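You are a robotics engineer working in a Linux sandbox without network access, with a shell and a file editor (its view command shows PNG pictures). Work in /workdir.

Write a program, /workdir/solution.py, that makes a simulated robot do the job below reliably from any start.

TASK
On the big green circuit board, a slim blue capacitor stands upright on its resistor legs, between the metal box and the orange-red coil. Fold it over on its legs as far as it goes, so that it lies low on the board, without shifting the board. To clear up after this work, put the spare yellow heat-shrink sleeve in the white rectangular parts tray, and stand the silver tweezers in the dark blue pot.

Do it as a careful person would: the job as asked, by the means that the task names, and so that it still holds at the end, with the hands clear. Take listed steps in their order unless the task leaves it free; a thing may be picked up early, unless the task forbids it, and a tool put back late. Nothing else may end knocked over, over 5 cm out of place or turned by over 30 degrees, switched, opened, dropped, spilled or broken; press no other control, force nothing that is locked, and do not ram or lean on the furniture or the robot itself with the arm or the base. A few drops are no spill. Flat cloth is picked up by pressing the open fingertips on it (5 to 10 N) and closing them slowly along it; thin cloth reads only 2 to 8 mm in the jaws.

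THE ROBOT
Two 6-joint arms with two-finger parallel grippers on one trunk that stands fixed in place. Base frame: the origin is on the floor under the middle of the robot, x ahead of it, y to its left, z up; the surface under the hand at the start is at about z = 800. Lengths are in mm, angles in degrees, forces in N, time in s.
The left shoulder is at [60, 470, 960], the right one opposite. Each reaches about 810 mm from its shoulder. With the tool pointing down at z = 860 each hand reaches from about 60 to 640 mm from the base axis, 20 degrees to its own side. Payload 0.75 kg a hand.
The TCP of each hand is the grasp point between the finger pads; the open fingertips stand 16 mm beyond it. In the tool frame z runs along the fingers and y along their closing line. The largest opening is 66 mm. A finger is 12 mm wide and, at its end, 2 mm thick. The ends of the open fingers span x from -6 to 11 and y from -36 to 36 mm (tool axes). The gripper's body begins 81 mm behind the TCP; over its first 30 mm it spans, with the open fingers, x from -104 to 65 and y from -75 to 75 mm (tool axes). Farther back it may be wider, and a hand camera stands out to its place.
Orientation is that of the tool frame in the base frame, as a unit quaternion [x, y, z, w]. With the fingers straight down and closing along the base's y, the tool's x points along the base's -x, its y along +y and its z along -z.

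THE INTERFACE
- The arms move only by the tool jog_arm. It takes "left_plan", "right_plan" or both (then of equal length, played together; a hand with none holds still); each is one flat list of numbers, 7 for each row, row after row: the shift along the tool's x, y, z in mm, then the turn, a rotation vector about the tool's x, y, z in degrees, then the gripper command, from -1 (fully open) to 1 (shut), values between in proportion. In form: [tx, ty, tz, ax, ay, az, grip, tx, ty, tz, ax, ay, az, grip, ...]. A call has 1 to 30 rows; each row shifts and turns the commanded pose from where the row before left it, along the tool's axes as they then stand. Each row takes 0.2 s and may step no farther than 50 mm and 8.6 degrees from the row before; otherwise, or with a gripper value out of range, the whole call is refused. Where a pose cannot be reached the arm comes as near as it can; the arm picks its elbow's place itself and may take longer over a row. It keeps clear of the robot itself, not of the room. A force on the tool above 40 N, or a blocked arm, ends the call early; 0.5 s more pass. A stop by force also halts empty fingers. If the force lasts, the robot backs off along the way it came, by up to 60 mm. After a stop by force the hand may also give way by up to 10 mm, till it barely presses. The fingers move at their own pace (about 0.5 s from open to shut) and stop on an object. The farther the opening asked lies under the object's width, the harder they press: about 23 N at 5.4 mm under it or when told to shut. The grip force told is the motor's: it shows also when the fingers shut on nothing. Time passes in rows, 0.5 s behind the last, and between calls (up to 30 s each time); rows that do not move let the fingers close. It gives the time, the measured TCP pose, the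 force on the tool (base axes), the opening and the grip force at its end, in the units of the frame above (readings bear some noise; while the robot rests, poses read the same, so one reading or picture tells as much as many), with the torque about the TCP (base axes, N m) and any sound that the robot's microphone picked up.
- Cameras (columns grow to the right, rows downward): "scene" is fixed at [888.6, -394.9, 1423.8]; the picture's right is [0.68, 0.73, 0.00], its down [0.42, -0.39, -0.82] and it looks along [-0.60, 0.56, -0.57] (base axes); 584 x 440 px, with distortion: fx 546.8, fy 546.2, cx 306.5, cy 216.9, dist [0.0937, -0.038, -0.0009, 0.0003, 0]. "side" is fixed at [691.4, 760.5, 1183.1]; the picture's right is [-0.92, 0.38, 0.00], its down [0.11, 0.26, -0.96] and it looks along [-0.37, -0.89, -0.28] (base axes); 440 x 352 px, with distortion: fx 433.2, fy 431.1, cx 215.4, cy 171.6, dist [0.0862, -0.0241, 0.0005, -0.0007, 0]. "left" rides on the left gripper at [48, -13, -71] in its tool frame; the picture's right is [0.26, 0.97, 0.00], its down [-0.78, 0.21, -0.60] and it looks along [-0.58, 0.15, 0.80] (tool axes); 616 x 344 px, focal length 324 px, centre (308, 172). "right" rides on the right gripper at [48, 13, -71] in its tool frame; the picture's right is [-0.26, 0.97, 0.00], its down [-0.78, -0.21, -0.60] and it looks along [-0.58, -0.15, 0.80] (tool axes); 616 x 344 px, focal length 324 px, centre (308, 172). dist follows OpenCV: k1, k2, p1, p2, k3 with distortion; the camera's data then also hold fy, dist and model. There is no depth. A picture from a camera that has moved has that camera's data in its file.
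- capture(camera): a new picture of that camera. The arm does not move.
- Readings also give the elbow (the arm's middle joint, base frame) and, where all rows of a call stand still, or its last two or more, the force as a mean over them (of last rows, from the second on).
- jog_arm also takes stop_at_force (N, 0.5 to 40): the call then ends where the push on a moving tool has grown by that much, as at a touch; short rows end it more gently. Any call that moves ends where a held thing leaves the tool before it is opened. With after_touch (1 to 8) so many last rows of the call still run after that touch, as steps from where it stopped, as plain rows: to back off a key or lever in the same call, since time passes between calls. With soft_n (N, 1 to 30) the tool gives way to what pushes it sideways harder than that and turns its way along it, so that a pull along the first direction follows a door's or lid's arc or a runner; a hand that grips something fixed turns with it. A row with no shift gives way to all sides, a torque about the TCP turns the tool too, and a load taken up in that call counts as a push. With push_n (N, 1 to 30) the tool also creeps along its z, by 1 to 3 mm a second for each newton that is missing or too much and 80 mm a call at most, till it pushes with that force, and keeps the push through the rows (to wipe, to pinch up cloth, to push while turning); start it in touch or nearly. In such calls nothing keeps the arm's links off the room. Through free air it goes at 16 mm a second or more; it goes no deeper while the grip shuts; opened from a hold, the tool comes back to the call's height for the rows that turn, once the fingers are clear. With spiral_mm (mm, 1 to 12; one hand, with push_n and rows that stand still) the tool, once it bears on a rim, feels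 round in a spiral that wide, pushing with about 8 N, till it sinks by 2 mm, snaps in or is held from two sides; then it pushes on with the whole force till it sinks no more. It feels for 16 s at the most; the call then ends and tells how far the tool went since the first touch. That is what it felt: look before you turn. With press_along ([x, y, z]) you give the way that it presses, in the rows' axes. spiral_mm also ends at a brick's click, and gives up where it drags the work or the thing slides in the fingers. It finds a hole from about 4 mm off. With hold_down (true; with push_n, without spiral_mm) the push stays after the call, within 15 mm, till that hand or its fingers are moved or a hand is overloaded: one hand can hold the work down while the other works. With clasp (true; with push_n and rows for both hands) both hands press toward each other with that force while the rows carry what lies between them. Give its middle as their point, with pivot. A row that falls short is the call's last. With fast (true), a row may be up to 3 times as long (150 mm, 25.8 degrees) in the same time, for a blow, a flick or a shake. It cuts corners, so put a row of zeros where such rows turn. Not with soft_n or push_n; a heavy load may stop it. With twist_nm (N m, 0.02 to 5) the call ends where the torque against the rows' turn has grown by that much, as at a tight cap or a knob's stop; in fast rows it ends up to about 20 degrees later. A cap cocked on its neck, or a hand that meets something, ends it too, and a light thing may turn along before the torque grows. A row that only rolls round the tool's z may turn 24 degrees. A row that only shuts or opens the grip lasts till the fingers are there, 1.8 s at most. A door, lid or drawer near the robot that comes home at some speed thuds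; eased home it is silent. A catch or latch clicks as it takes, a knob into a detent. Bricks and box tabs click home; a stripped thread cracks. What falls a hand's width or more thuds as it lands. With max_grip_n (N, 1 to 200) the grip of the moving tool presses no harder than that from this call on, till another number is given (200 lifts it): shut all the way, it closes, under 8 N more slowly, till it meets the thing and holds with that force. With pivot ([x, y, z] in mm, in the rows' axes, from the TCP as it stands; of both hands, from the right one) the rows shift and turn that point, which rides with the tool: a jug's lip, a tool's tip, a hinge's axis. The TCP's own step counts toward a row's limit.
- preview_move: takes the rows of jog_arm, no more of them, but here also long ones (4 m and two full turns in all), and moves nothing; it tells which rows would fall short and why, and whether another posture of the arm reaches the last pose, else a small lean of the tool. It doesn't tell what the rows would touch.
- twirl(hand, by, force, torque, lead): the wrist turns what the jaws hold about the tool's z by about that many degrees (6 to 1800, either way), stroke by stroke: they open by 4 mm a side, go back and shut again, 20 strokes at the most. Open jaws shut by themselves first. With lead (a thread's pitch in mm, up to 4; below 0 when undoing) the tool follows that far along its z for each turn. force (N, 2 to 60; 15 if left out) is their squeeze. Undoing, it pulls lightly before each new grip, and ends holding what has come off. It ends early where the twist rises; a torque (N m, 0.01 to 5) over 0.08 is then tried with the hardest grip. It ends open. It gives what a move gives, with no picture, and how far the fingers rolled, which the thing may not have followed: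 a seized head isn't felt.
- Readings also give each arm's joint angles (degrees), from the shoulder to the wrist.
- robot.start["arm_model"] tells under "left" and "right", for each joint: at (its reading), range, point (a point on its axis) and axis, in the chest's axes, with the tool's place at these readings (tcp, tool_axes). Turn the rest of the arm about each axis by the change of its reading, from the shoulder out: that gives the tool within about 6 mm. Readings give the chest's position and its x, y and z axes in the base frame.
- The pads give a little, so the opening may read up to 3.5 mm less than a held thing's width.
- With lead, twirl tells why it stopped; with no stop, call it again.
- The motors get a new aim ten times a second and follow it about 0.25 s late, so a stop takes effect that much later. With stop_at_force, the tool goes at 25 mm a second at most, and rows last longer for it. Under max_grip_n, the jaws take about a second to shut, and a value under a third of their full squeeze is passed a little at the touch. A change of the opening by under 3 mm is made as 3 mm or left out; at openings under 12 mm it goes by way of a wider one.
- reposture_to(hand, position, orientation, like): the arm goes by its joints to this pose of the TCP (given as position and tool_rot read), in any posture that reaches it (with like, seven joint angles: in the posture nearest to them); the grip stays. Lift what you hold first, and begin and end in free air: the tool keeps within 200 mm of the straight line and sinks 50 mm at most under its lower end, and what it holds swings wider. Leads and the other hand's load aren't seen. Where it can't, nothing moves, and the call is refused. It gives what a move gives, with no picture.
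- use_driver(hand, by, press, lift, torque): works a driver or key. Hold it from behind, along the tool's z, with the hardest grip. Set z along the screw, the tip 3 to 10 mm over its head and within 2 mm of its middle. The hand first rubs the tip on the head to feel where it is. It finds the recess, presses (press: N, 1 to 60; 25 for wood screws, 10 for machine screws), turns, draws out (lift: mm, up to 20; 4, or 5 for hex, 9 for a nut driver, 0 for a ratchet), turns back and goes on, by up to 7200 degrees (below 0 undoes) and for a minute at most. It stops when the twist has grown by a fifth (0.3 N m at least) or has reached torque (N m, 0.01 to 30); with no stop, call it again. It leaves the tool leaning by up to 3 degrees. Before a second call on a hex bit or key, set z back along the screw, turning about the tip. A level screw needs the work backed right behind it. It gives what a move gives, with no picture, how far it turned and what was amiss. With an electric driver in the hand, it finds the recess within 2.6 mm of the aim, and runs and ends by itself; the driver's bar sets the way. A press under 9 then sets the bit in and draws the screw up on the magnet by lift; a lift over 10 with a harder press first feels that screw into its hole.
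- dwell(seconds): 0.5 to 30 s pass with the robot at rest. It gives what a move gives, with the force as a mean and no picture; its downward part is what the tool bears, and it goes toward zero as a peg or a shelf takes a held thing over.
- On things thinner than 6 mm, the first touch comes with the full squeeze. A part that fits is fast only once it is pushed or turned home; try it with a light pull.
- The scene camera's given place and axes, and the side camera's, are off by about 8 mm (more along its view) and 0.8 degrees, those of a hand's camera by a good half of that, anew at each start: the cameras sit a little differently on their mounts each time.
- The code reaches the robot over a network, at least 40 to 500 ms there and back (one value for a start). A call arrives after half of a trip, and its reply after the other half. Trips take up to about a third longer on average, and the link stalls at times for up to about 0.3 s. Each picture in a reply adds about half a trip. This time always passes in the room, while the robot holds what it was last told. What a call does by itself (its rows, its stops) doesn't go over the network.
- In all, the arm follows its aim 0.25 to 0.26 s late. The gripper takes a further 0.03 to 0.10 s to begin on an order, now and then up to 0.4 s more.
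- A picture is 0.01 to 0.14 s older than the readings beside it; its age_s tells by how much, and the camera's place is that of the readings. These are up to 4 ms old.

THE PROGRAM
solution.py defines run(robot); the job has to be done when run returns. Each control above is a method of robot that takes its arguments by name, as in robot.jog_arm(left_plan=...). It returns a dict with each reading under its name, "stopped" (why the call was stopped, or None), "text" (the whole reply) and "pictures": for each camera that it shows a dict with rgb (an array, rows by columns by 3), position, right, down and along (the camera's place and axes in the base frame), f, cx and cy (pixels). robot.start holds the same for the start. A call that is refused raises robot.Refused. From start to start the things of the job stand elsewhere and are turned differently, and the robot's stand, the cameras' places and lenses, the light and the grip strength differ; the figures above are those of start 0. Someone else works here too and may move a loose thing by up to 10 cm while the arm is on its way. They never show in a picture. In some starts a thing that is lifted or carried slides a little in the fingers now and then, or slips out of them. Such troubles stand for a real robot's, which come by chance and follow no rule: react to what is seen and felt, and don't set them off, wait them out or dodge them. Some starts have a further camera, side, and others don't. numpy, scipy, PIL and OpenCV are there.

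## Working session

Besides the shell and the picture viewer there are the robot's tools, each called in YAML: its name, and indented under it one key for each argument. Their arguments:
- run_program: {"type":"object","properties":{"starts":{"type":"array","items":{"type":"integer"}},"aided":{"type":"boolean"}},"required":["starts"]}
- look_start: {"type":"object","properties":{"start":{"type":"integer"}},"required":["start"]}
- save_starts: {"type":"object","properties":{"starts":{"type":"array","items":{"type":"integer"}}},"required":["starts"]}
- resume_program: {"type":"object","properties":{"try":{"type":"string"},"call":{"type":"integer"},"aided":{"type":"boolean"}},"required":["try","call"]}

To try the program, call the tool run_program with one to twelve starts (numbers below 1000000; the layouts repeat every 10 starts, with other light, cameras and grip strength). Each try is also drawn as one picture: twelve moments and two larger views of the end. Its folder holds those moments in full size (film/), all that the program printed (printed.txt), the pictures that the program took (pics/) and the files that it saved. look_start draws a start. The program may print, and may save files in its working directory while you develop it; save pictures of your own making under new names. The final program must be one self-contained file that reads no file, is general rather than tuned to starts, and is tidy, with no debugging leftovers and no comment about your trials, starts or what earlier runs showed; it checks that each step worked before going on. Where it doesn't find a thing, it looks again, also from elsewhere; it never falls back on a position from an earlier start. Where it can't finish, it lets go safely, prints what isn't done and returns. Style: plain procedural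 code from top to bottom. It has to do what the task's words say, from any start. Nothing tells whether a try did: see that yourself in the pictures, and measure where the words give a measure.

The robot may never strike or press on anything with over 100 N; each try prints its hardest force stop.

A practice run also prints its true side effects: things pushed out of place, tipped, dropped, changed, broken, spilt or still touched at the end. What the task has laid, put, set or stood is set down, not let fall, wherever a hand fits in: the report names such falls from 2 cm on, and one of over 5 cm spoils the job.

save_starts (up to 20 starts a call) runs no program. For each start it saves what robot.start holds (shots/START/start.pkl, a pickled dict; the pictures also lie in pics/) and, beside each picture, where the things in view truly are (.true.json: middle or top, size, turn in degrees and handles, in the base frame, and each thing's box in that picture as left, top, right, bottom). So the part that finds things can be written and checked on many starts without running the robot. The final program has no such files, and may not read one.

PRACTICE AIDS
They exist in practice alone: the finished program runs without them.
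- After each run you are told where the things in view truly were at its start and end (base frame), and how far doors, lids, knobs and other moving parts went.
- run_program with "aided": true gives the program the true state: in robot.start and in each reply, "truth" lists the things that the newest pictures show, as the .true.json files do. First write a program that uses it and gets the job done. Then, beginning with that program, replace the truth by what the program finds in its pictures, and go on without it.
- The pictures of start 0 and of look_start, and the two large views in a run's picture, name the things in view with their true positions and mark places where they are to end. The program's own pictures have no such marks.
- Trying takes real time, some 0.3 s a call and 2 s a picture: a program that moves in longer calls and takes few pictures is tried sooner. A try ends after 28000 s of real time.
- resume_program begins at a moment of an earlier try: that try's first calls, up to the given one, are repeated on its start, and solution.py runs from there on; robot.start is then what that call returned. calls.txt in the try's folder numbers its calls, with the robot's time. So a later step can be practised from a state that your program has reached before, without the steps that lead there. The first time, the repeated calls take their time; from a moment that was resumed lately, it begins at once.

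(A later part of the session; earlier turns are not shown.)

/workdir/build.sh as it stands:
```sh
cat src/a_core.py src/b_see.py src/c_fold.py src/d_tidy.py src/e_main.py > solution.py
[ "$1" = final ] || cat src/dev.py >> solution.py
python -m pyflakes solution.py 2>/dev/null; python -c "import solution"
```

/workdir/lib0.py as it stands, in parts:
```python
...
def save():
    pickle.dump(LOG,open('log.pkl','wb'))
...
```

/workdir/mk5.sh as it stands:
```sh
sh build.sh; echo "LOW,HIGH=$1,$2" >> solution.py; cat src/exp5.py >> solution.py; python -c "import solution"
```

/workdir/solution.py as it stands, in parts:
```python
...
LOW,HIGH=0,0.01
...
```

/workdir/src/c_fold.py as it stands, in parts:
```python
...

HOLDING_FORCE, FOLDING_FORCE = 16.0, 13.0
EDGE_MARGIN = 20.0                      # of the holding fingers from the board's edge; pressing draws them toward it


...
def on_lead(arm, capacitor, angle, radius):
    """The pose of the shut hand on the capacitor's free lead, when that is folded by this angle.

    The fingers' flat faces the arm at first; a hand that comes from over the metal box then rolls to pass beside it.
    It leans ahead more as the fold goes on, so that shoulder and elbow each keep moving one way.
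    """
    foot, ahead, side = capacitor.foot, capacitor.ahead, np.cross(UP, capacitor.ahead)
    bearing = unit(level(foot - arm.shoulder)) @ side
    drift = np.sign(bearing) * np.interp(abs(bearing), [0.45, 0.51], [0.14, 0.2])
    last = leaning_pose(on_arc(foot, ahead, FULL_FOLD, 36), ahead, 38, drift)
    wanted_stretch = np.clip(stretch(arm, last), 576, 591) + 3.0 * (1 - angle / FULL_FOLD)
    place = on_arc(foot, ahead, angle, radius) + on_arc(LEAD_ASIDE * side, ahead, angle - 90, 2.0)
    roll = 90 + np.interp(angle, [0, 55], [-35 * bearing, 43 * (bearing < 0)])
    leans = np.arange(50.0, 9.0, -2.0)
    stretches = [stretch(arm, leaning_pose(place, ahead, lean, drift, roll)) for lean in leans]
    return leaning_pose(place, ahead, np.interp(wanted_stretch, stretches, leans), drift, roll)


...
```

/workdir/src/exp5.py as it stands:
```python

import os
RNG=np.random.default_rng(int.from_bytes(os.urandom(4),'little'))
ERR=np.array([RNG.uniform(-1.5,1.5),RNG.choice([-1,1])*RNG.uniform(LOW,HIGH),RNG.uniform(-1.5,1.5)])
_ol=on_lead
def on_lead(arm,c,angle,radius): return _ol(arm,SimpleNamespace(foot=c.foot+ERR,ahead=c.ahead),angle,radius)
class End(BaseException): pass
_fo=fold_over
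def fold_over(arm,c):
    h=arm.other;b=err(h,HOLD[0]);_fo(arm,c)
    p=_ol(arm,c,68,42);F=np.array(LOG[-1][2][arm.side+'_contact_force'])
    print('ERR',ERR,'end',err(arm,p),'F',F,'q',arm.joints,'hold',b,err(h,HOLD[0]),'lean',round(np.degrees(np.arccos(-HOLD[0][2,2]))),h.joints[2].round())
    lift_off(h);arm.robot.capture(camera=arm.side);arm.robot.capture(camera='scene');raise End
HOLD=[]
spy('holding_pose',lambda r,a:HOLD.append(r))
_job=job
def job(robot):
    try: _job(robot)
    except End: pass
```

```bash
cd /workdir && cat src/a_core.py && ls runs | tail -20 && ls runs/074_*/ runs/074_*/pics
```

```text
"""Fold the capacitor over, put the sleeve in the tray and stand the tweezers in the pot.

Lengths are in mm and angles in degrees. A pose is a 4 x 4 matrix in the base frame;
the pose of a hand is that of the middle of its fingertips, with the tool's axes.
"""
from functools import partial
from itertools import combinations, product
from types import SimpleNamespace

import cv2
import numpy as np
from scipy import ndimage
from scipy.optimize import least_squares
from scipy.spatial.transform import Rotation

UP = np.array([0.0, 0.0, 1.0])
RING = Rotation.from_rotvec(np.outer(range(0, 360, 6), UP), degrees=True).apply([1.0, 0.0, 0.0])
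BENCH_Z = 800.0
BOARD_HEIGHT = 5.5                      # of its upper face over the bench
JOINTS = [0, 1, 3, 4, 5, 6]             # the readings hold a third joint that never moves
STIFFNESS = np.array([0.75, 4.6, 5.5, 0.18, 0.65, 0.18])        # of the joints, N m a degree
TIP = np.array([2.5, 0.0, 16.5])        # middle of the fingertips, seen from the TCP
TIP_HALF_WIDTH = 5.0
HAND_LENGTH = 216.0                     # from the wrist to the fingertips
FULL_OPENING = 66.0
WELL_BENT = 50.0                        # at a straighter elbow, friction reads as a large force on the tool
EASY_STRETCH = 572.0                    # from the shoulder to the wrist with the elbow just well bent
CLEAR_HEIGHT = 140.0                    # of the fingertips over the bench, to pass over all that stands there


class Unfinished(Exception):
    """A step cannot be completed."""


# ---------------------------------------------------------------- geometry

def unit(vector):
    return vector / np.linalg.norm(vector, axis=-1, keepdims=True)


def level(vector):
    return np.asarray(vector, float) * [1.0, 1.0, 0.0]


def turn(rotation_vector):
    return cv2.Rodrigues(np.radians(np.asarray(rotation_vector, float)))[0]


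def turn_of(matrix):
    return Rotation.from_matrix(matrix).as_rotvec(degrees=True)


def make_pose(place, axes=np.eye(3)):
    pose = np.eye(4)
    pose[:3, :3], pose[:3, 3] = axes, place
    return pose


def shifted(pose, shift):
    return make_pose(pose[:3, 3] + shift, pose[:3, :3])


def hand_axes(ahead, lean_to=UP, lean=0.0):
    """Fingers down and the camera looking `ahead`, then the fingertips swung toward `lean_to`."""
    ahead = unit(level(ahead))
    upright = np.column_stack([-ahead, np.cross(UP, ahead), -UP])
    if lean == 0:
        return upright
    return turn(lean * np.cross(unit(level(lean_to)), UP)) @ upright


# ---------------------------------------------------------------- the arms

def make_arm(robot, side):
    start = robot.start
    model = start["arm_model"][side]
    chest = make_pose(start["chest position"], np.array(start["chest axes"]).T)
    tool = Rotation.from_matrix(np.array(model["tool_axes"]).T).as_matrix()
    arm = SimpleNamespace(
        robot=robot, side=side, chest=chest,
        axes=unit(np.array(model["axis"])[JOINTS]), points=np.array(model["point"])[JOINTS],
        home=np.array(model["at"])[JOINTS], limits=np.array(model["range"])[JOINTS],
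        home_pose=make_pose(model["tcp"], tool) @ make_pose(TIP),
        offsets=np.zeros(6), extra_lag=np.zeros((3, 6)), grip=-1.0, fingers=None, calibrated=False, surveys=0)
    arm.shoulder = (chest @ np.append(arm.points[1], 1.0))[:3]
    take_readings(arm, start, anew=True)
    arm.given_mount = np.linalg.inv(forward(arm, arm.home)[0]) @ given_camera_pose(start["pictures"][side])
    arm.mount = arm.given_mount
    arm.first_view = make_view(start["pictures"][side], arm)
    return arm


def forward(arm, joints):
    """The hand's pose at these joint angles, and its Jacobian (per degree)."""
    pose, axes, points = arm.chest, [], []
    for axis, point, angle in zip(arm.axes, arm.points, joints - arm.home):
        axes.append(pose[:3, :3] @ axis)
        points.append(pose[:3, :3] @ point + pose[:3, 3])
        swing = turn(axis * angle)
        pose = pose @ make_pose(point - swing @ point, swing)
    pose = pose @ arm.home_pose
    speeds = np.radians(np.cross(axes, pose[:3, 3] - np.array(points)))
    return pose, np.hstack([speeds, axes]).T


def inverse(arm, pose, joints, damping=1e-3):
    """The joint angles for a pose, near the given ones, and by how much they miss it."""
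    joints = np.array(joints, float)
    for _ in range(40):
        reached, jacobian = forward(arm, joints)
        miss = np.append(pose[:3, 3] - reached[:3, 3], turn_of(pose[:3, :3] @ reached[:3, :3].T))
        step = np.linalg.solve(jacobian.T @ jacobian + damping * np.eye(6), jacobian.T @ miss)
        joints += step / max(1.0, np.abs(step).max() / 20)
        if np.abs(step).max() < 1e-3:
            break
    return joints, np.linalg.norm(miss)


def joints_for(arm, pose, near=None):
    """Joint readings that truly bring the hand to the pose with room to spare, or None."""
    if near is None:
        out = unit(level(pose[:3, 3] - arm.shoulder))
        over = make_pose(arm.shoulder + 400 * out, hand_axes(out))
        near = inverse(arm, over, arm.home)[0] - arm.offsets
    joints, miss = inverse(arm, pose, near + arm.offsets)
    if np.cos(np.radians(joints[3] - near[3] / 3)) < 0:
        joints, miss = inverse(arm, pose, joints * [1, 1, 1, 1, -1, 1] + [0, 0, 0, 180, 0, 180])
    joints = (joints - arm.offsets + 180) % 360 - 180
    inside = np.all((joints > arm.limits[:, 0] + 4) & (joints < arm.limits[:, 1] - 4))
    return joints if miss < 0.3 and inside and 22 < joints[2] < 156 else None


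def take_readings(arm, reply, anew=False):
    """Note where the arm is. At the start and after a stop, the command also begins `anew` from there."""
    axes = Rotation.from_quat(reply[arm.side + "_tool_rot"]).as_matrix()
    pose = make_pose(reply[arm.side + "_position"], axes) @ make_pose(TIP)
    arm.joints = inverse(arm, pose, np.array(reply[arm.side + "_joint angles"])[JOINTS], damping=0.3)[0]
    arm.opening = reply[arm.side + "_opening"]
    if anew:
        arm.command, arm.way = pose, np.zeros(6, int)
        arm.lag, arm.lead = np.zeros((2, 6))


def hand_pose(arm):
    return forward(arm, arm.joints + arm.offsets)[0]


def play(arm, poses, rests=0, **options):
    """Send the commanded pose through these poses, one a row. False if the arm was stopped."""
    rows = []
    for pose in poses:
        step = make_pose(TIP) @ np.linalg.inv(arm.command) @ pose @ make_pose(-TIP)
        shift, swing = step[:3, 3], turn_of(step[:3, :3])
        count = int(max(np.linalg.norm(shift) / 48, np.linalg.norm(swing) / 8.4)) + 1
        rows += [[*(shift @ turn(swing * done / count) / count), *(swing / count), arm.grip] for done in range(count)]
        arm.command = pose
    rows += [[0.0] * 6 + [arm.grip]] * rests
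    for first in range(0, len(rows), 30):
        plan = [float(number) for row in rows[first:first + 30] for number in row]
        reply = arm.robot.jog_arm(**{arm.side + "_plan": plan}, **options)
        stopped = bool(reply["stopped"]) or "out of reach" in reply["text"]
        for each in (arm, arm.other):
            take_readings(each, reply, anew=stopped)
        if stopped:
            return False
    return True


def usual_lag(arm, joints, way):
    """How far a command has to lead each joint for it to move that way against its friction."""
    reach = np.linalg.norm(level(forward(arm, joints)[0][:3, 3] - arm.shoulder))
    lag = way * [0.15, 0.4, 0.5, 0.2, 0.25, 0.3]
    if way[1] < 0:
        lag[1] = -np.interp(reach, [200, 460, 640], [0.7, 1.5, 2.4])
    return lag + arm.extra_lag[way, range(6)]


def move_joints(arm, waypoints, pace=25.0, rests=1, push=None):
    """Go through joint waypoints at `pace` mm a row, with the command leading by each joint's lag.

    With `push`, a force (N) for all waypoints or one for each, the hand bears down on something and
    the command leads by as much more as gives that force. After a free move the lag is measured anew.
    """
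    poses, joints = [], arm.joints
    for goal, force in zip(waypoints, np.broadcast_to(0.0 if push is None else push, (len(waypoints), 3))):
        lead = np.degrees(force @ forward(arm, goal + arm.offsets)[1][:3]) / 1000 / STIFFNESS
        way = np.where(np.abs(goal - joints) > 0.06, np.sign(goal - joints), arm.way).astype(int)
        if push is not None:
            way[1:3] = 1
        if np.any(way != arm.way):
            arm.lag = np.where(way == arm.way, arm.lag, usual_lag(arm, goal, way))
            arm.way = way
            poses.append(forward(arm, joints + arm.lag + arm.lead)[0])
        first, last = joints + arm.lag + arm.lead, goal + arm.lag + lead
        speeds = np.array([forward(arm, at)[1] @ (last - first) for at in np.linspace(first, last, 3)])
        distance, swing = (np.linalg.norm(part, axis=1).max() for part in (speeds[:, :3], speeds[:, 3:]))
        count = int(max(distance / pace, swing / 7, np.abs(last - first).max() / 9)) + 1
        poses += [forward(arm, at)[0] for at in np.linspace(first, last, count + 1)[1:]]
        joints, arm.lead = goal, lead
    if not play(arm, poses, rests):
        return False
    if push is None:
        usual = usual_lag(arm, joints, arm.way)
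        arm.lag = np.clip(arm.lag + joints - arm.joints, usual - 1.0, usual + 1.0)
        arm.extra_lag[arm.way, range(6)] += 0.3 * (arm.lag - usual)
        arm.extra_lag = arm.extra_lag.clip(-1.0, 1.0)
    return True


def move(arm, poses, push=None, **options):
    """Move the hand through true poses. False if it was stopped on the way.

    In free air a nearly straight arm lifts both its links and then lowers both, as that reads the least force.
    """
    waypoints = [arm.joints]
    for pose in poses:
        last = waypoints[-1]
        goal = joints_for(arm, pose, last)
        if goal is None:
            goal = joints_for(arm, pose)
        if goal is None:
            raise Unfinished("the %s hand cannot reach %s" % (arm.side, np.round(pose[:3, 3])))
        heights = [forward(arm, joints)[0][2, 3] for joints in np.linspace(last, goal, 7)]
        if min(heights) < min(heights[0], heights[-1]) - 45:
            raise Unfinished("the %s hand would swing too low on its way" % arm.side)
        shoulder, elbow = (goal - last)[1:3]
        if push is None and shoulder * elbow < -2.0 and min(last[2], goal[2]) < WELL_BENT - 5:
            bent = last + (goal - last) * np.clip((WELL_BENT - last[2]) / elbow, 0.0, 1.0)
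            first, second = (last, bent) if elbow > 0 else (bent, goal)
            lifted = (first + second) / 2
            lifted[1:3] = np.minimum(first, second)[1:3] - 0.5
            waypoints += [lifted, bent] if elbow > 0 else [bent, lifted]
        waypoints.append(goal)
    return move_joints(arm, waypoints[1:], push=push, **options)


def insist(arm, poses, **options):
    """Move, and try again if the joints' friction has stopped the arm. False if it stays stopped."""
    return any(move(arm, poses, **options) for _ in range(3))


def distance_to(arm, pose):
    return np.linalg.norm(hand_pose(arm)[:3, 3] - pose[:3, 3])


def settle(arm, pose, tolerance):
    """Correct the hand's place in free air, if it is farther than this from the pose."""
    for _ in range(3):
        if distance_to(arm, pose) > tolerance:
            move(arm, [pose], pace=8, rests=3)


def stretch(arm, pose):
    """How far the wrist is from the shoulder."""
    return np.linalg.norm(pose[:3, 3] - HAND_LENGTH * pose[:3, 2] - arm.shoulder)


def raised(arm, pose, height):
    """The pose at no less than this height over the bench, drawn in so that the elbow stays bent."""
    pose = shifted(pose, max(0.0, BENCH_Z + height - pose[2, 3]) * UP)
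    return shifted(pose, max(0.0, stretch(arm, pose) - EASY_STRETCH) * unit(level(arm.shoulder - pose[:3, 3])))


def travel(arm, pose, height=CLEAR_HEIGHT, rests=3):
    """Go up to a height, across, and down to the pose. Friction can stop the arm: go on while it gets anywhere."""
    for attempt in range(6):
        begin = hand_pose(arm)
        if move(arm, [raised(arm, begin, height), raised(arm, pose, height), pose], pace=30, rests=rests):
            return True
        if attempt > 0 and distance_to(arm, begin) < 12:
            break
    return False


def clearance(pose, opening, points):
    """How far the nearest of the points is from the fingers, rail, camera and motor of a hand."""
    x, y, z = ((points - pose[:3, 3]) @ pose[:3, :3]).T
    taper = 0.36 * np.clip(-z, 0.0, 60.0)
    parts = [(np.abs(x) - TIP_HALF_WIDTH - taper, np.abs(y) - opening / 2 - 2 - taper, z),
             (np.abs(x) - 35, np.abs(y) - 75, z + 97),
             (np.abs(x - 48) - 14, np.abs(y) - 27, z + 78),
             (np.abs(x + 68) - 39, np.abs(y) - 27, z + 100)]
    return np.max(parts, axis=1).min()


def set_opening(arm, opening, rests=3, **options):
    arm.grip = 1.0 - 2.0 * min(opening / FULL_OPENING, 1.0)
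    return play(arm, [], rests, **options)


def park(arm):
    """Take the hand up and to its own side, out of the other arm's way."""
    ahead = np.array([1.0, 0.0, 0.0])
    pose = make_pose(arm.shoulder + 260 * ahead + 80 * UP, hand_axes(ahead))
    if distance_to(arm, pose) > 40 and not travel(arm, pose, 170, rests=0):
        raise Unfinished("the %s arm is blocked" % arm.side)


# ---------------------------------------------------------------- pictures

def given_camera_pose(picture):
    axes = np.column_stack([picture["right"], picture["down"], picture["along"]])
    return make_pose(picture["position"], Rotation.from_matrix(axes).as_matrix())


def make_view(picture, arm=None):
    """A picture with its lens and pose; that of a hand's camera also holds the arm's joints."""
    lens = np.array([[picture["f"], 0, picture["cx"] - 0.5],
                     [0, picture.get("fy", picture["f"]), picture["cy"] - 0.5], [0, 0, 1]])
    rgb = np.ascontiguousarray(picture["rgb"], np.uint8)
    if "dist" in picture:
        rgb = cv2.undistort(rgb, lens, np.array(picture["dist"], float))
    view = SimpleNamespace(rgb=rgb, lens=lens, pose=given_camera_pose(picture), arm=arm, hidden=~rgb.any(axis=2))
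    if arm:
        view.joints = inverse(arm, view.pose @ np.linalg.inv(arm.given_mount), arm.joints)[0]
        view.pose = forward(arm, view.joints + arm.offsets)[0] @ arm.mount
        view.hidden = np.zeros(rgb.shape[:2], bool) if arm.fingers is None else arm.fingers
    return view


def look(arm):
    return make_view(arm.robot.capture(camera=arm.side)["pictures"][arm.side], arm)


def fixed_view(robot, name):
    return make_view(robot.capture(camera=name)["pictures"][name])


def fixed_views(robot):
    return [fixed_view(robot, name) for name in ("scene", "side") if name in robot.start["pictures"]]


def project(view, points):
    seen = (np.asarray(points) - view.pose[:3, 3]) @ view.pose[:3, :3] @ view.lens.T
    return seen[..., :2] / np.maximum(seen[..., 2:], 1e-6)


def camera_rays(view, pixels):
    pixels = np.asarray(pixels, float)
    return unit(np.concatenate([pixels, np.ones_like(pixels[..., :1])], -1) @ np.linalg.inv(view.lens).T)


def on_plane(view, pixels, z):
    rays = camera_rays(view, pixels) @ view.pose[:3, :3].T
    return view.pose[:3, 3] + rays * (z - view.pose[2, 3]) / np.minimum(rays[..., 2:], -1e-3)


def viewpoint(arm, target, distance, bearing, height):
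    """The most upright hand pose from which the camera looks at the target, not much under this height."""
    out = level(target - arm.shoulder)
    for farther, lean in product((1.0, 1.15, 1.3), range(0, 40, 5)):
        axes = hand_axes(turn(bearing * UP) @ out, out, lean)
        pose = make_pose(target - axes @ (arm.mount[:3, 3] + farther * distance * arm.mount[:3, 2]), axes)
        joints = joints_for(arm, pose) if pose[2, 3] > BENCH_Z + height - 15 else None
        if joints is not None and joints[2] > WELL_BENT:
            return pose
    return None


def look_around(arm, target, stations, height=CLEAR_HEIGHT):
    """Views of the target from those of the (distance, bearing) stations that can be reached."""
    views = []
    for distance, bearing in stations:
        pose = viewpoint(arm, target, distance, bearing, height)
        if pose is not None and travel(arm, pose, height, rests=4):
            views.append(look(arm))
    return views


# ---------------------------------------------------------------- calibration

def find_fingers(views):
    """Masks of the two open fingers: what stays dark while the hand moves."""
    brightest = np.max([view.rgb.max(axis=2) for view in views], axis=0)
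    dark = ndimage.binary_opening(brightest < 0.55 * np.percentile(brightest, 75), iterations=1)
    labels, count = ndimage.label(dark)
    largest = 1 + np.argsort(np.bincount(labels.ravel())[1:])[-2:]
    if count < 2:
        raise Unfinished("the fingers do not show in the hand's pictures")
    return sorted((labels == label for label in largest), key=lambda mask: np.nonzero(mask)[1].mean())


def fingertip_misses(view, mount, outlines):
    """How far each finger's outline reaches past its projected tip, in a fan of directions (px)."""
    camera = SimpleNamespace(pose=mount, lens=view.lens)
    misses = []
    for y, outline in zip((-FULL_OPENING / 2, FULL_OPENING / 2), outlines):
        corners = project(camera, [[TIP_HALF_WIDTH, y, 0], [-TIP_HALF_WIDTH, y, 0]])
        pointing = corners.mean(axis=0) - project(camera, [0, 1.2 * y, -30])
        angles = np.arctan2(pointing[1], pointing[0]) + np.radians(np.linspace(-45, 45, 7))
        fan = np.array([np.cos(angles), np.sin(angles)])
        misses.append((outline @ fan).max(axis=0) + 0.5 - (corners @ fan).max(axis=0))
    return np.concatenate(misses)


def match_features(views, hidden):
    """For each pair of views, the camera rays to the details that both show."""
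    sift = cv2.SIFT_create(1500, contrastThreshold=0.02)
    mask = cv2.resize(np.uint8(~hidden), None, fx=2, fy=2, interpolation=cv2.INTER_NEAREST)
    for view in views:
        if not hasattr(view, "details"):
            grey = cv2.cvtColor(view.rgb, cv2.COLOR_RGB2GRAY)
            keys, looks = sift.detectAndCompute(cv2.resize(grey, None, fx=2, fy=2, interpolation=cv2.INTER_CUBIC), mask)
            pixels = np.array([key.pt for key in keys]).reshape(-1, 2) / 2 - 0.375
            view.details = camera_rays(view, pixels), looks
    pairs = []
    for (i, a), (j, b) in combinations(enumerate(views), 2):
        if min(len(a.details[0]), len(b.details[0])) < 20:
            continue
        found = cv2.BFMatcher().knnMatch(a.details[1], b.details[1], k=2)
        found = [best for best, second in found if best.distance < 0.78 * second.distance]
        found = list({match.trainIdx: match for match in sorted(found, key=lambda match: -match.distance)}.values())
        if len(found) < 20:
            continue
        rays_a = a.details[0][[match.queryIdx for match in found]]
        rays_b = b.details[0][[match.trainIdx for match in found]]
        agree = cv2.findEssentialMat(rays_a[:, :2] / rays_a[:, 2:], rays_b[:, :2] / rays_b[:, 2:], np.eye(3),
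                                     cv2.RANSAC, 0.999, 1.0 / a.lens[0, 0])[1]
        if agree is not None and np.count_nonzero(agree) >= 15:
            pairs.append((i, j, rays_a[agree.ravel() > 0], rays_b[agree.ravel() > 0]))
    return pairs


def calibrate(arm, views):
    """Fit the joints' offsets and the camera's mount to views of the board.

    Rays to the same detail have to meet, near the bench, and the fingertips have to show where they are.
    """
    fingers = find_fingers(views)
    arm.fingers = ndimage.binary_dilation(ndimage.binary_fill_holes(fingers[0] | fingers[1]), iterations=4)
    for view in views:
        view.hidden = arm.fingers
    outlines = [np.argwhere(mask & ~ndimage.binary_erosion(mask))[:, ::-1] for mask in fingers]
    pairs = match_features(views, arm.fingers)
    if len(pairs) < 4:
        raise Unfinished("too few details to calibrate the %s arm on" % arm.side)
    spread = np.array([1, 1, 1.5, 3, 3, 3, 5, 5, 5, 0.5, 0.5, 0.5])

    def meet(values):
        """By how many pixels each pair's rays miss each other, and the height of the low details."""
        arm.offsets = values[:6]
        arm.mount = make_pose(arm.given_mount[:3, 3] + values[6:9], turn(values[9:]) @ arm.given_mount[:3, :3])
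        for view in views:
            view.pose = forward(arm, view.joints + arm.offsets)[0] @ arm.mount
        gaps, heights = [], []
        for i, j, rays_a, rays_b in pairs:
            a, b = rays_a @ views[i].pose[:3, :3].T, rays_b @ views[j].pose[:3, :3].T
            base, normal = views[j].pose[:3, 3] - views[i].pose[:3, 3], np.cross(a, b)
            off_a, off_b = np.cross(base, a), np.cross(base, b)
            gaps.append(views[0].lens[0, 0] * (normal @ base) / np.sqrt(np.sum(off_a ** 2 + off_b ** 2, axis=1)))
            depth = np.sum(off_b * normal, axis=1) / np.sum(normal ** 2, axis=1)
            heights.append(views[i].pose[2, 3] + depth * a[:, 2])
        heights = np.sort(np.concatenate(heights))
        return gaps, heights[len(heights) // 10:len(heights) // 3].mean()

    def misses(values, blur):
        gaps, height = meet(values)
        gaps = [np.tanh(gap / blur) * blur * 10 / np.sqrt(len(gap) + 30) for gap in gaps]
        return np.concatenate(gaps + [values / spread, [(height - BENCH_Z - BOARD_HEIGHT) / 1.5],
                                      fingertip_misses(views[0], arm.mount, outlines)])

    values = np.zeros(12)
    for blur in (15, 4, 1):
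        values = least_squares(misses, values, args=(blur,), x_scale=spread, max_nfev=20).x
    arm.calibrated = np.median(np.abs(np.concatenate(meet(values)[0]))) < 0.6 and np.all(np.abs(values) < 5 * spread)
    if not arm.calibrated:
        arm.offsets, arm.mount = np.zeros(6), arm.given_mount
        raise Unfinished("the %s arm's pictures do not agree with each other" % arm.side)
067_start521
067_start522
067_start523
067_start524
067_start525
067_start526
067_start527
067_start528
067_start529
068_start520
068_start522
069_start520
070_start520
071_start522
072_start522
073_start522
074_start520
074_start522
074_start524
074_start527
runs/074_start520/:
calls.txt
film
film.png
log.pkl
pics
printed.txt
seen.pkl
solution.py

runs/074_start520/pics:
000_left.json
000_left.png
000_right.json
000_right.png
000_scene.json
000_scene.png
000_side.json
000_side.png
001_scene.json
001_scene.png
002_side.json
002_side.png
006_left.json
006_left.png
008_left.json
008_left.png
011_left.json
011_left.png
013_left.json
013_left.png
016_left.json
016_left.png
018_left.json
018_left.png
021_left.json
021_left.png
024_scene.json
024_scene.png
025_side.json
025_side.png
028_right.json
028_right.png
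030_right.json
030_right.png
033_right.json
033_right.png
035_right.json
035_right.png
038_scene.json
038_scene.png
039_side.json
039_side.png
042_right.json
042_right.png
047_right.json
047_right.png
053_left.json
053_left.png
067_left.json
067_left.png
068_scene.json
068_scene.png

runs/074_start522/:
calls.txt
film
film.png
log.pkl
pics
printed.txt
seen.pkl
solution.py

runs/074_start522/pics:
000_left.json
000_left.png
000_right.json
000_right.png
000_scene.json
000_scene.png
000_side.json
000_side.png
001_scene.json
001_scene.png
002_side.json
002_side.png
007_left.json
007_left.png
009_left.json
009_left.png
012_left.json
012_left.png
014_left.json
014_left.png
017_left.json
017_left.png
019_left.json
019_left.png
022_left.json
022_left.png
025_scene.json
025_scene.png
026_side.json
026_side.png
029_right.json
029_right.png
031_right.json
031_right.png
034_right.json
034_right.png
036_right.json
036_right.png
039_scene.json
039_scene.png
040_side.json
040_side.png
042_right.json
042_right.png
047_right.json
047_right.png
053_left.json
053_left.png
068_left.json
068_left.png
069_scene.json
069_scene.png

runs/074_start524/:
calls.txt
film
film.png
log.pkl
pics
printed.txt
seen.pkl
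solution.py

runs/074_start524/pics:
000_left.json
000_left.png
000_right.json
000_right.png
000_scene.json
000_scene.png
000_side.json
000_side.png
001_scene.json
001_scene.png
002_side.json
002_side.png
006_left.json
006_left.png
009_left.json
009_left.png
011_left.json
011_left.png
014_left.json
014_left.png
017_left.json
017_left.png
019_left.json
019_left.png
022_left.json
022_left.png
025_scene.json
025_scene.png
026_side.json
026_side.png
029_right.json
029_right.png
031_right.json
031_right.png
034_right.json
034_right.png
036_right.json
036_right.png
039_scene.json
039_scene.png
040_side.json
040_side.png
043_right.json
043_right.png
049_right.json
049_right.png
055_left.json
055_left.png
068_left.json
068_left.png
069_scene.json
069_scene.png

runs/074_start527/:
calls.txt
film
film.png
log.pkl
pics
printed.txt
seen.pkl
solution.py

runs/074_start527/pics:
000_left.json
000_left.png
000_right.json
000_right.png
000_scene.json
000_scene.png
000_side.json
000_side.png
001_scene.json
001_scene.png
002_side.json
002_side.png
006_left.json
006_left.png
009_left.json
009_left.png
011_left.json
011_left.png
014_left.json
014_left.png
017_left.json
017_left.png
019_left.json
019_left.png
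022_left.json
022_left.png
025_scene.json
025_scene.png
026_side.json
026_side.png
029_right.json
029_right.png
031_right.json
031_right.png
034_right.json
034_right.png
036_right.json
036_right.png
039_scene.json
039_scene.png
040_side.json
040_side.png
042_right.json
042_right.png
047_right.json
047_right.png
053_left.json
053_left.png
068_left.json
068_left.png
069_scene.json
069_scene.png
```

```bash
cd /workdir && python - <<'E'
from PIL import Image
ims=[]
for r,l,s in (('522','068_left','069_scene'),('527','068_left','069_scene'),('524','068_left','069_scene')):
    a=Image.open(f'runs/074_start{r}/pics/{l}.png').convert('RGB')
    ims.append(a.resize((1232,688),Image.LANCZOS))
W=Image.new('RGB',(1232,688*2))
W.paste(ims[0],(0,0));W.paste(ims[2],(0,688))
W.save('/tmp/v.png')
E
cat runs/074_start522/printed.txt | tail -5; ls runs/074_start522/film
```

```text
ERR [-0.9  0.  -1.2] end [-1.5  2.1  4.1] F [ 21.2 -14.   15.6] q [ 32.5  63.8  37.  -18.9  39.3 -93.7] hold [-1.   0.1  1.9] [-1.4 -0.4  1.7] lean 28 51.0
00_0s.png
01_11s.png
02_29s.png
03_37s.png
04_47s.png
05_59s.png
06_69s.png
07_86s.png
08_99s.png
09_106s.png
10_120s.png
11_122s.png
```

View /tmp/v.png

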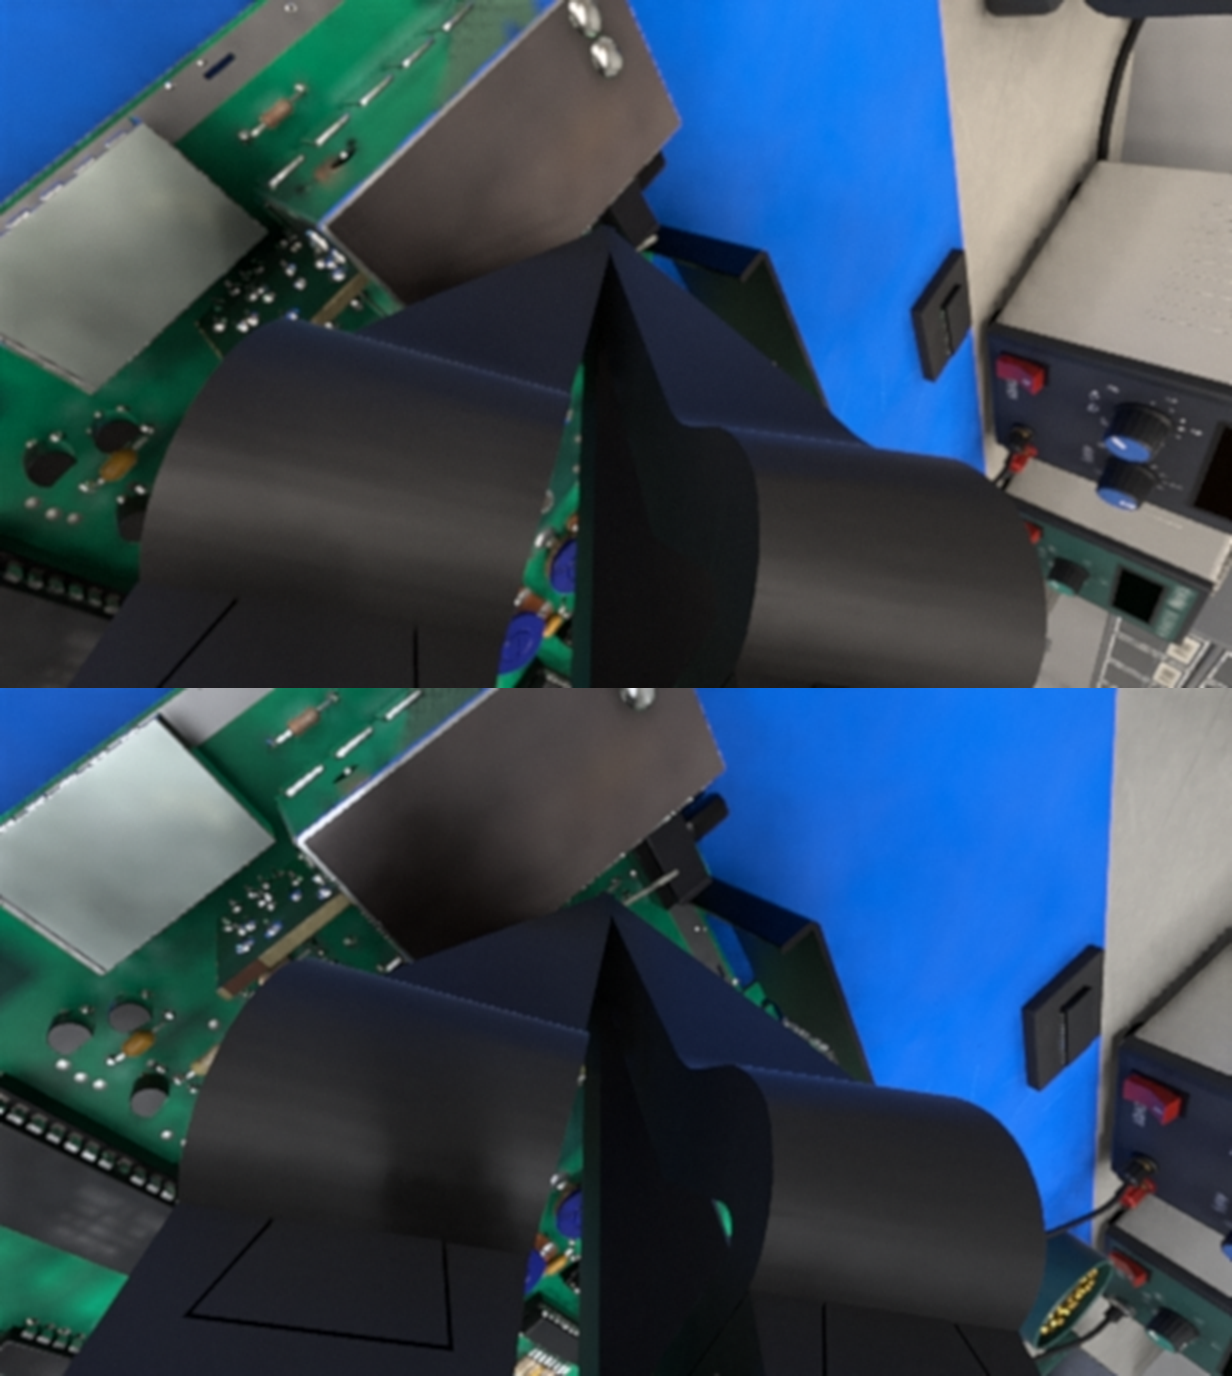

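View /workdir/runs/074_start522/film.png

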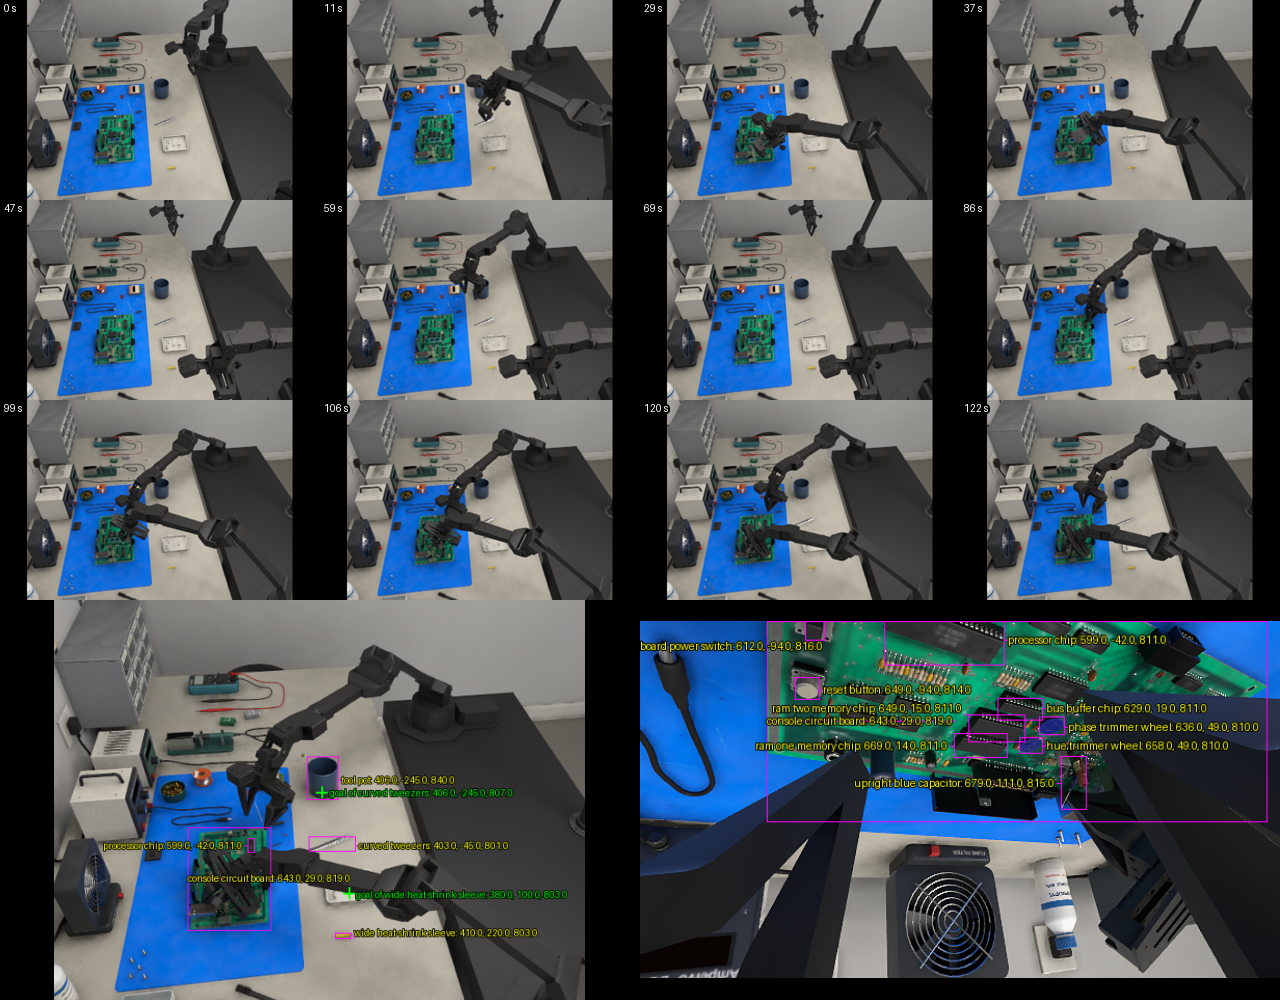

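```bash
cd /workdir && python - <<'E'
s=open('src/c_fold.py').read()
s=s.replace("roll = 90 + np.interp(angle, [0, 55], [-35 * bearing, 43 * (bearing < 0)])","roll = 90 - np.interp(angle, [0, 58], [35 * bearing, LAST_ROLL * (bearing < 0)])")
s=s.replace("HOLDING_FORCE, FOLDING_FORCE = 16.0, 13.0\n","HOLDING_FORCE, FOLDING_FORCE = 16.0, 13.0\nLAST_ROLL = 30.0\n")
open('src/c_fold.py','w').write(s)
s=open('src/exp5.py').read()
s=s.replace("_ol=on_lead","LAST_ROLL=float(RNG.choice(ROLLS))\n_ol=on_lead").replace("print('ERR',ERR,","print('ROLL',LAST_ROLL,'ERR',ERR,")
open('src/exp5.py','w').write(s)
open('mk5.sh','w').write('sh build.sh; echo "LOW,HIGH=$1,$2;ROLLS=[$3]" >> solution.py; cat src/exp5.py >> solution.py; python -c "import solution"\n')
E
sh mk5.sh 0 0.01 15,30,45; cat boxclear.py; cat src/dev.py
```

```text
from recal import *
np.set_printoptions(precision=1,suppress=True,linewidth=220)
rb=NS(start=start_of(0));a=S.make_arm(rb,'left')
s=np.linspace(0,60,121)[:,None,None];t=np.linspace(-1,1,21)[None,:,None]
A=5+0.36*s;B=2+0.36*s
F=np.concatenate([np.concatenate(np.broadcast_arrays(x,y,-s),2).reshape(-1,3) for x,y in ((A*t,B),(A*t,-B),(A,B*t),(-A,B*t))])
def gaps(pose,foot):
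    P=F@pose[:3,:3].T+pose[:3,3]-foot
    m=(P[:,2]<26)&(P[:,0]>9)
    box=15.5-P[m,1].max() if m.any() else 99
    coil=np.hypot(np.hypot(P[:,0],P[:,1]+9.5),(P[:,2]-26).clip(0)).min()-2.5
    return box,coil,P[m,1].min() if m.any() else 0
for y in (107,157,207):
    foot=np.array([663.,y,806]);cap=NS(foot=foot,ahead=np.array([1.,0,0]))
    for r in (42,36):
      p0=S.on_lead(a,cap,68,r)
      print(y,r,'z',p0[:3,2].round(2),'x',p0[:3,0].round(2),[ (d,np.round(gaps(p0@S.make_pose([0,0,0],S.turn(d*S.UP)),foot)[0],1).item()) for d in (-60,-45,-30,-15,0,15,30,45,60)])
    for ang in (-10,0,20,40,55,60,68):
      p0=S.on_lead(a,cap,ang,42);print('   ',ang,'lean %.0f'%np.degrees(np.arccos(-p0[2,2])),S.joints_for(a,p0),np.round(gaps(p0,foot),1))

# ---- development helpers
import pickle, time
np.set_printoptions(precision=1,suppress=True,linewidth=200)
LOG=[];NOTES=[]
def say(*a):
    NOTES.append((len(LOG),)+a); print(len(LOG),*a)
def newest(name):
    for n,kw,r in LOG[::-1]:
        if n!='jog_arm':
            t=[t for t in r.get('truth',[]) if name in t['name'] and 'centre' in t]
            if t: return t[0]
def spy(name,after):
    f=globals()[name]
    def g(*a,**k):
        r=f(*a,**k)
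        try: after(r,*a,**k)
        except Exception as e: print('spy',name,repr(e))
        return r
    globals()[name]=g
def err(arm,pose): return hand_pose(arm)[:3,3]-pose[:3,3]
def cap():
    c=newest('upright blue'); return c and (c['now'],c['pivot'][:2])
spy('rest_on_board',lambda r,a,p:r or say('rest',r,err(a,p)))
spy('reach_behind',lambda r,a,c:r or say('behind',r,err(a,on_lead(a,c,c.angle-10,45))))
(lambda *a:0)('fold_over',lambda r,a,c:say('end',err(a,on_lead(a,c,68,42))))
spy('fold_angle',lambda r,*a:len(LOG)>30 and say('angle',r,cap()))
spy('search',lambda r,a,k:NOTES.append((len(LOG),a.side[0],k.name,r.place[:2],r.score)))
def tilt():
    t=newest('curved'); return t and t['centre']
spy('shows_tweezers_in',lambda r,*a:say('in pot',r,tilt()))
SEEN=[]
def record(kind,attr='find'):
    f=getattr(kind,attr)
    def g(view,near=None):
        m=f(view,near)
        if view.arm is not None: SEEN.append((kind.name,len(LOG)-1,view.arm.side,view.pose.copy(),near,m.place.copy(),m.along.copy(),m.score))
        return m
    setattr(kind,attr,g)
for kind in (SLEEVE,TWEEZERS): record(kind,'find_under_hand')
spy('last_look',lambda r,a,k,t:say('last',k.name,r and round(r.score,2)))
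for kind in (SLEEVE,TWEEZERS,TRAY,POT): record(kind)
spy('pick_up',lambda r,a,k,t,p,*o:say('picked',r is not None,a.opening,None if r is None else ('z %.1f'%r[2,3],(r[:3,3]-t.place)[:2],round(np.degrees(np.arccos(-r[2,2]))))))
spy('follow',lambda r,a,*p:r and say('moved',[x.place for x in p]))
(lambda *a:0)('watch',lambda r,a,k:r.from_afar.score<k.least and say('hidden',k.name,round(r.from_afar.score,2)))
(lambda *a:0)('touch_down',lambda r,a,p:say('down',round(err(a,p)[2],1),np.array(LOG[-1][2][a.side+'_contact_force'])))
spy('handier_place',lambda r,*a:say('handier',r))
_init=Unfinished.__init__
def _say_init(self,*a): say('unfinished',*a); _init(self,*a)
Unfinished.__init__=_say_init
_mj=move_joints
def move_joints(arm,waypoints,*a,**k):
    pts=[arm.joints]+list(waypoints)
    for p,q in zip(pts,pts[1:]):
        z=[forward(arm,j+arm.offsets)[0][2,3] for j in np.linspace(p,q,9)]
        if min(z)<min(z[0],z[-1])-28: say('sink',arm.side,round(z[0]),round(min(z)),round(z[-1]))
    return _mj(arm,waypoints,*a,**k)
spy('play',lambda r,a,*x,**k:r or say('STOP',a.side,(LOG[-1][2]['stopped'] or '')[:70] or [l[:110] for l in LOG[-1][2]['text'].split('\n') if 'reach' in l]))
_sip=stand_in_pot
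def stand_in_pot(arm,grasp,tweezers,pot):
    keep=lambda o:{k:v for k,v in vars(o).items() if k not in ('robot','other','view','kind','first_view')}
    pickle.dump((len(LOG)-1,keep(arm),keep(arm.other),grasp,keep(tweezers),keep(pot)),open('state.pkl','wb'))
    return _sip(arm,grasp,tweezers,pot)
def show(arm,tag):
    T=arm.robot.capture(camera='scene')['truth']+arm.robot.capture(camera=arm.side)['truth']
    t=[t for t in T if 'curved' in t['name']];p=[t for t in T if 'tool pot' in t['name']];ahead=unit(level(hand_pose(arm)[:3,2]))
    if t and p:
        d=np.array(t[0]['centre'])-p[0]['centre']
        say(tag,'radial %.0f lateral %.0f'%(d@ahead,d@np.cross(UP,ahead)),'z',t[0]['centre'][2],'tilt',t[0]['tilt'],t[0]['foot_top_z'],'hand',round(np.degrees(np.arccos(-hand_pose(arm)[2,2]))),arm.joints[2:].round())
_so=set_opening
def set_opening(arm,opening,*a,**k):
    inpot=hand_pose(arm)[2,3]>850 and 5<opening<40 and arm.grip>0.9 and 'truth' in arm.robot.start
    if inpot: show(arm,'before')
    r=_so(arm,opening,*a,**k)
    if inpot: show(arm,'opened')
    return r
job=run
def run(robot):
    for name in ('jog_arm','capture'):
        def mk(name,f):
            def g(**kw):
                r=f(**kw); LOG.append((name,kw,r)); return r
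            return g
        setattr(robot,name,mk(name,getattr(robot,name)))
    LOG.append(('start',{},robot.start))
    try: job(robot)
    finally: pickle.dump((LOG,NOTES),open('log.pkl','wb'));pickle.dump(SEEN,open('seen.pkl','wb'))
```

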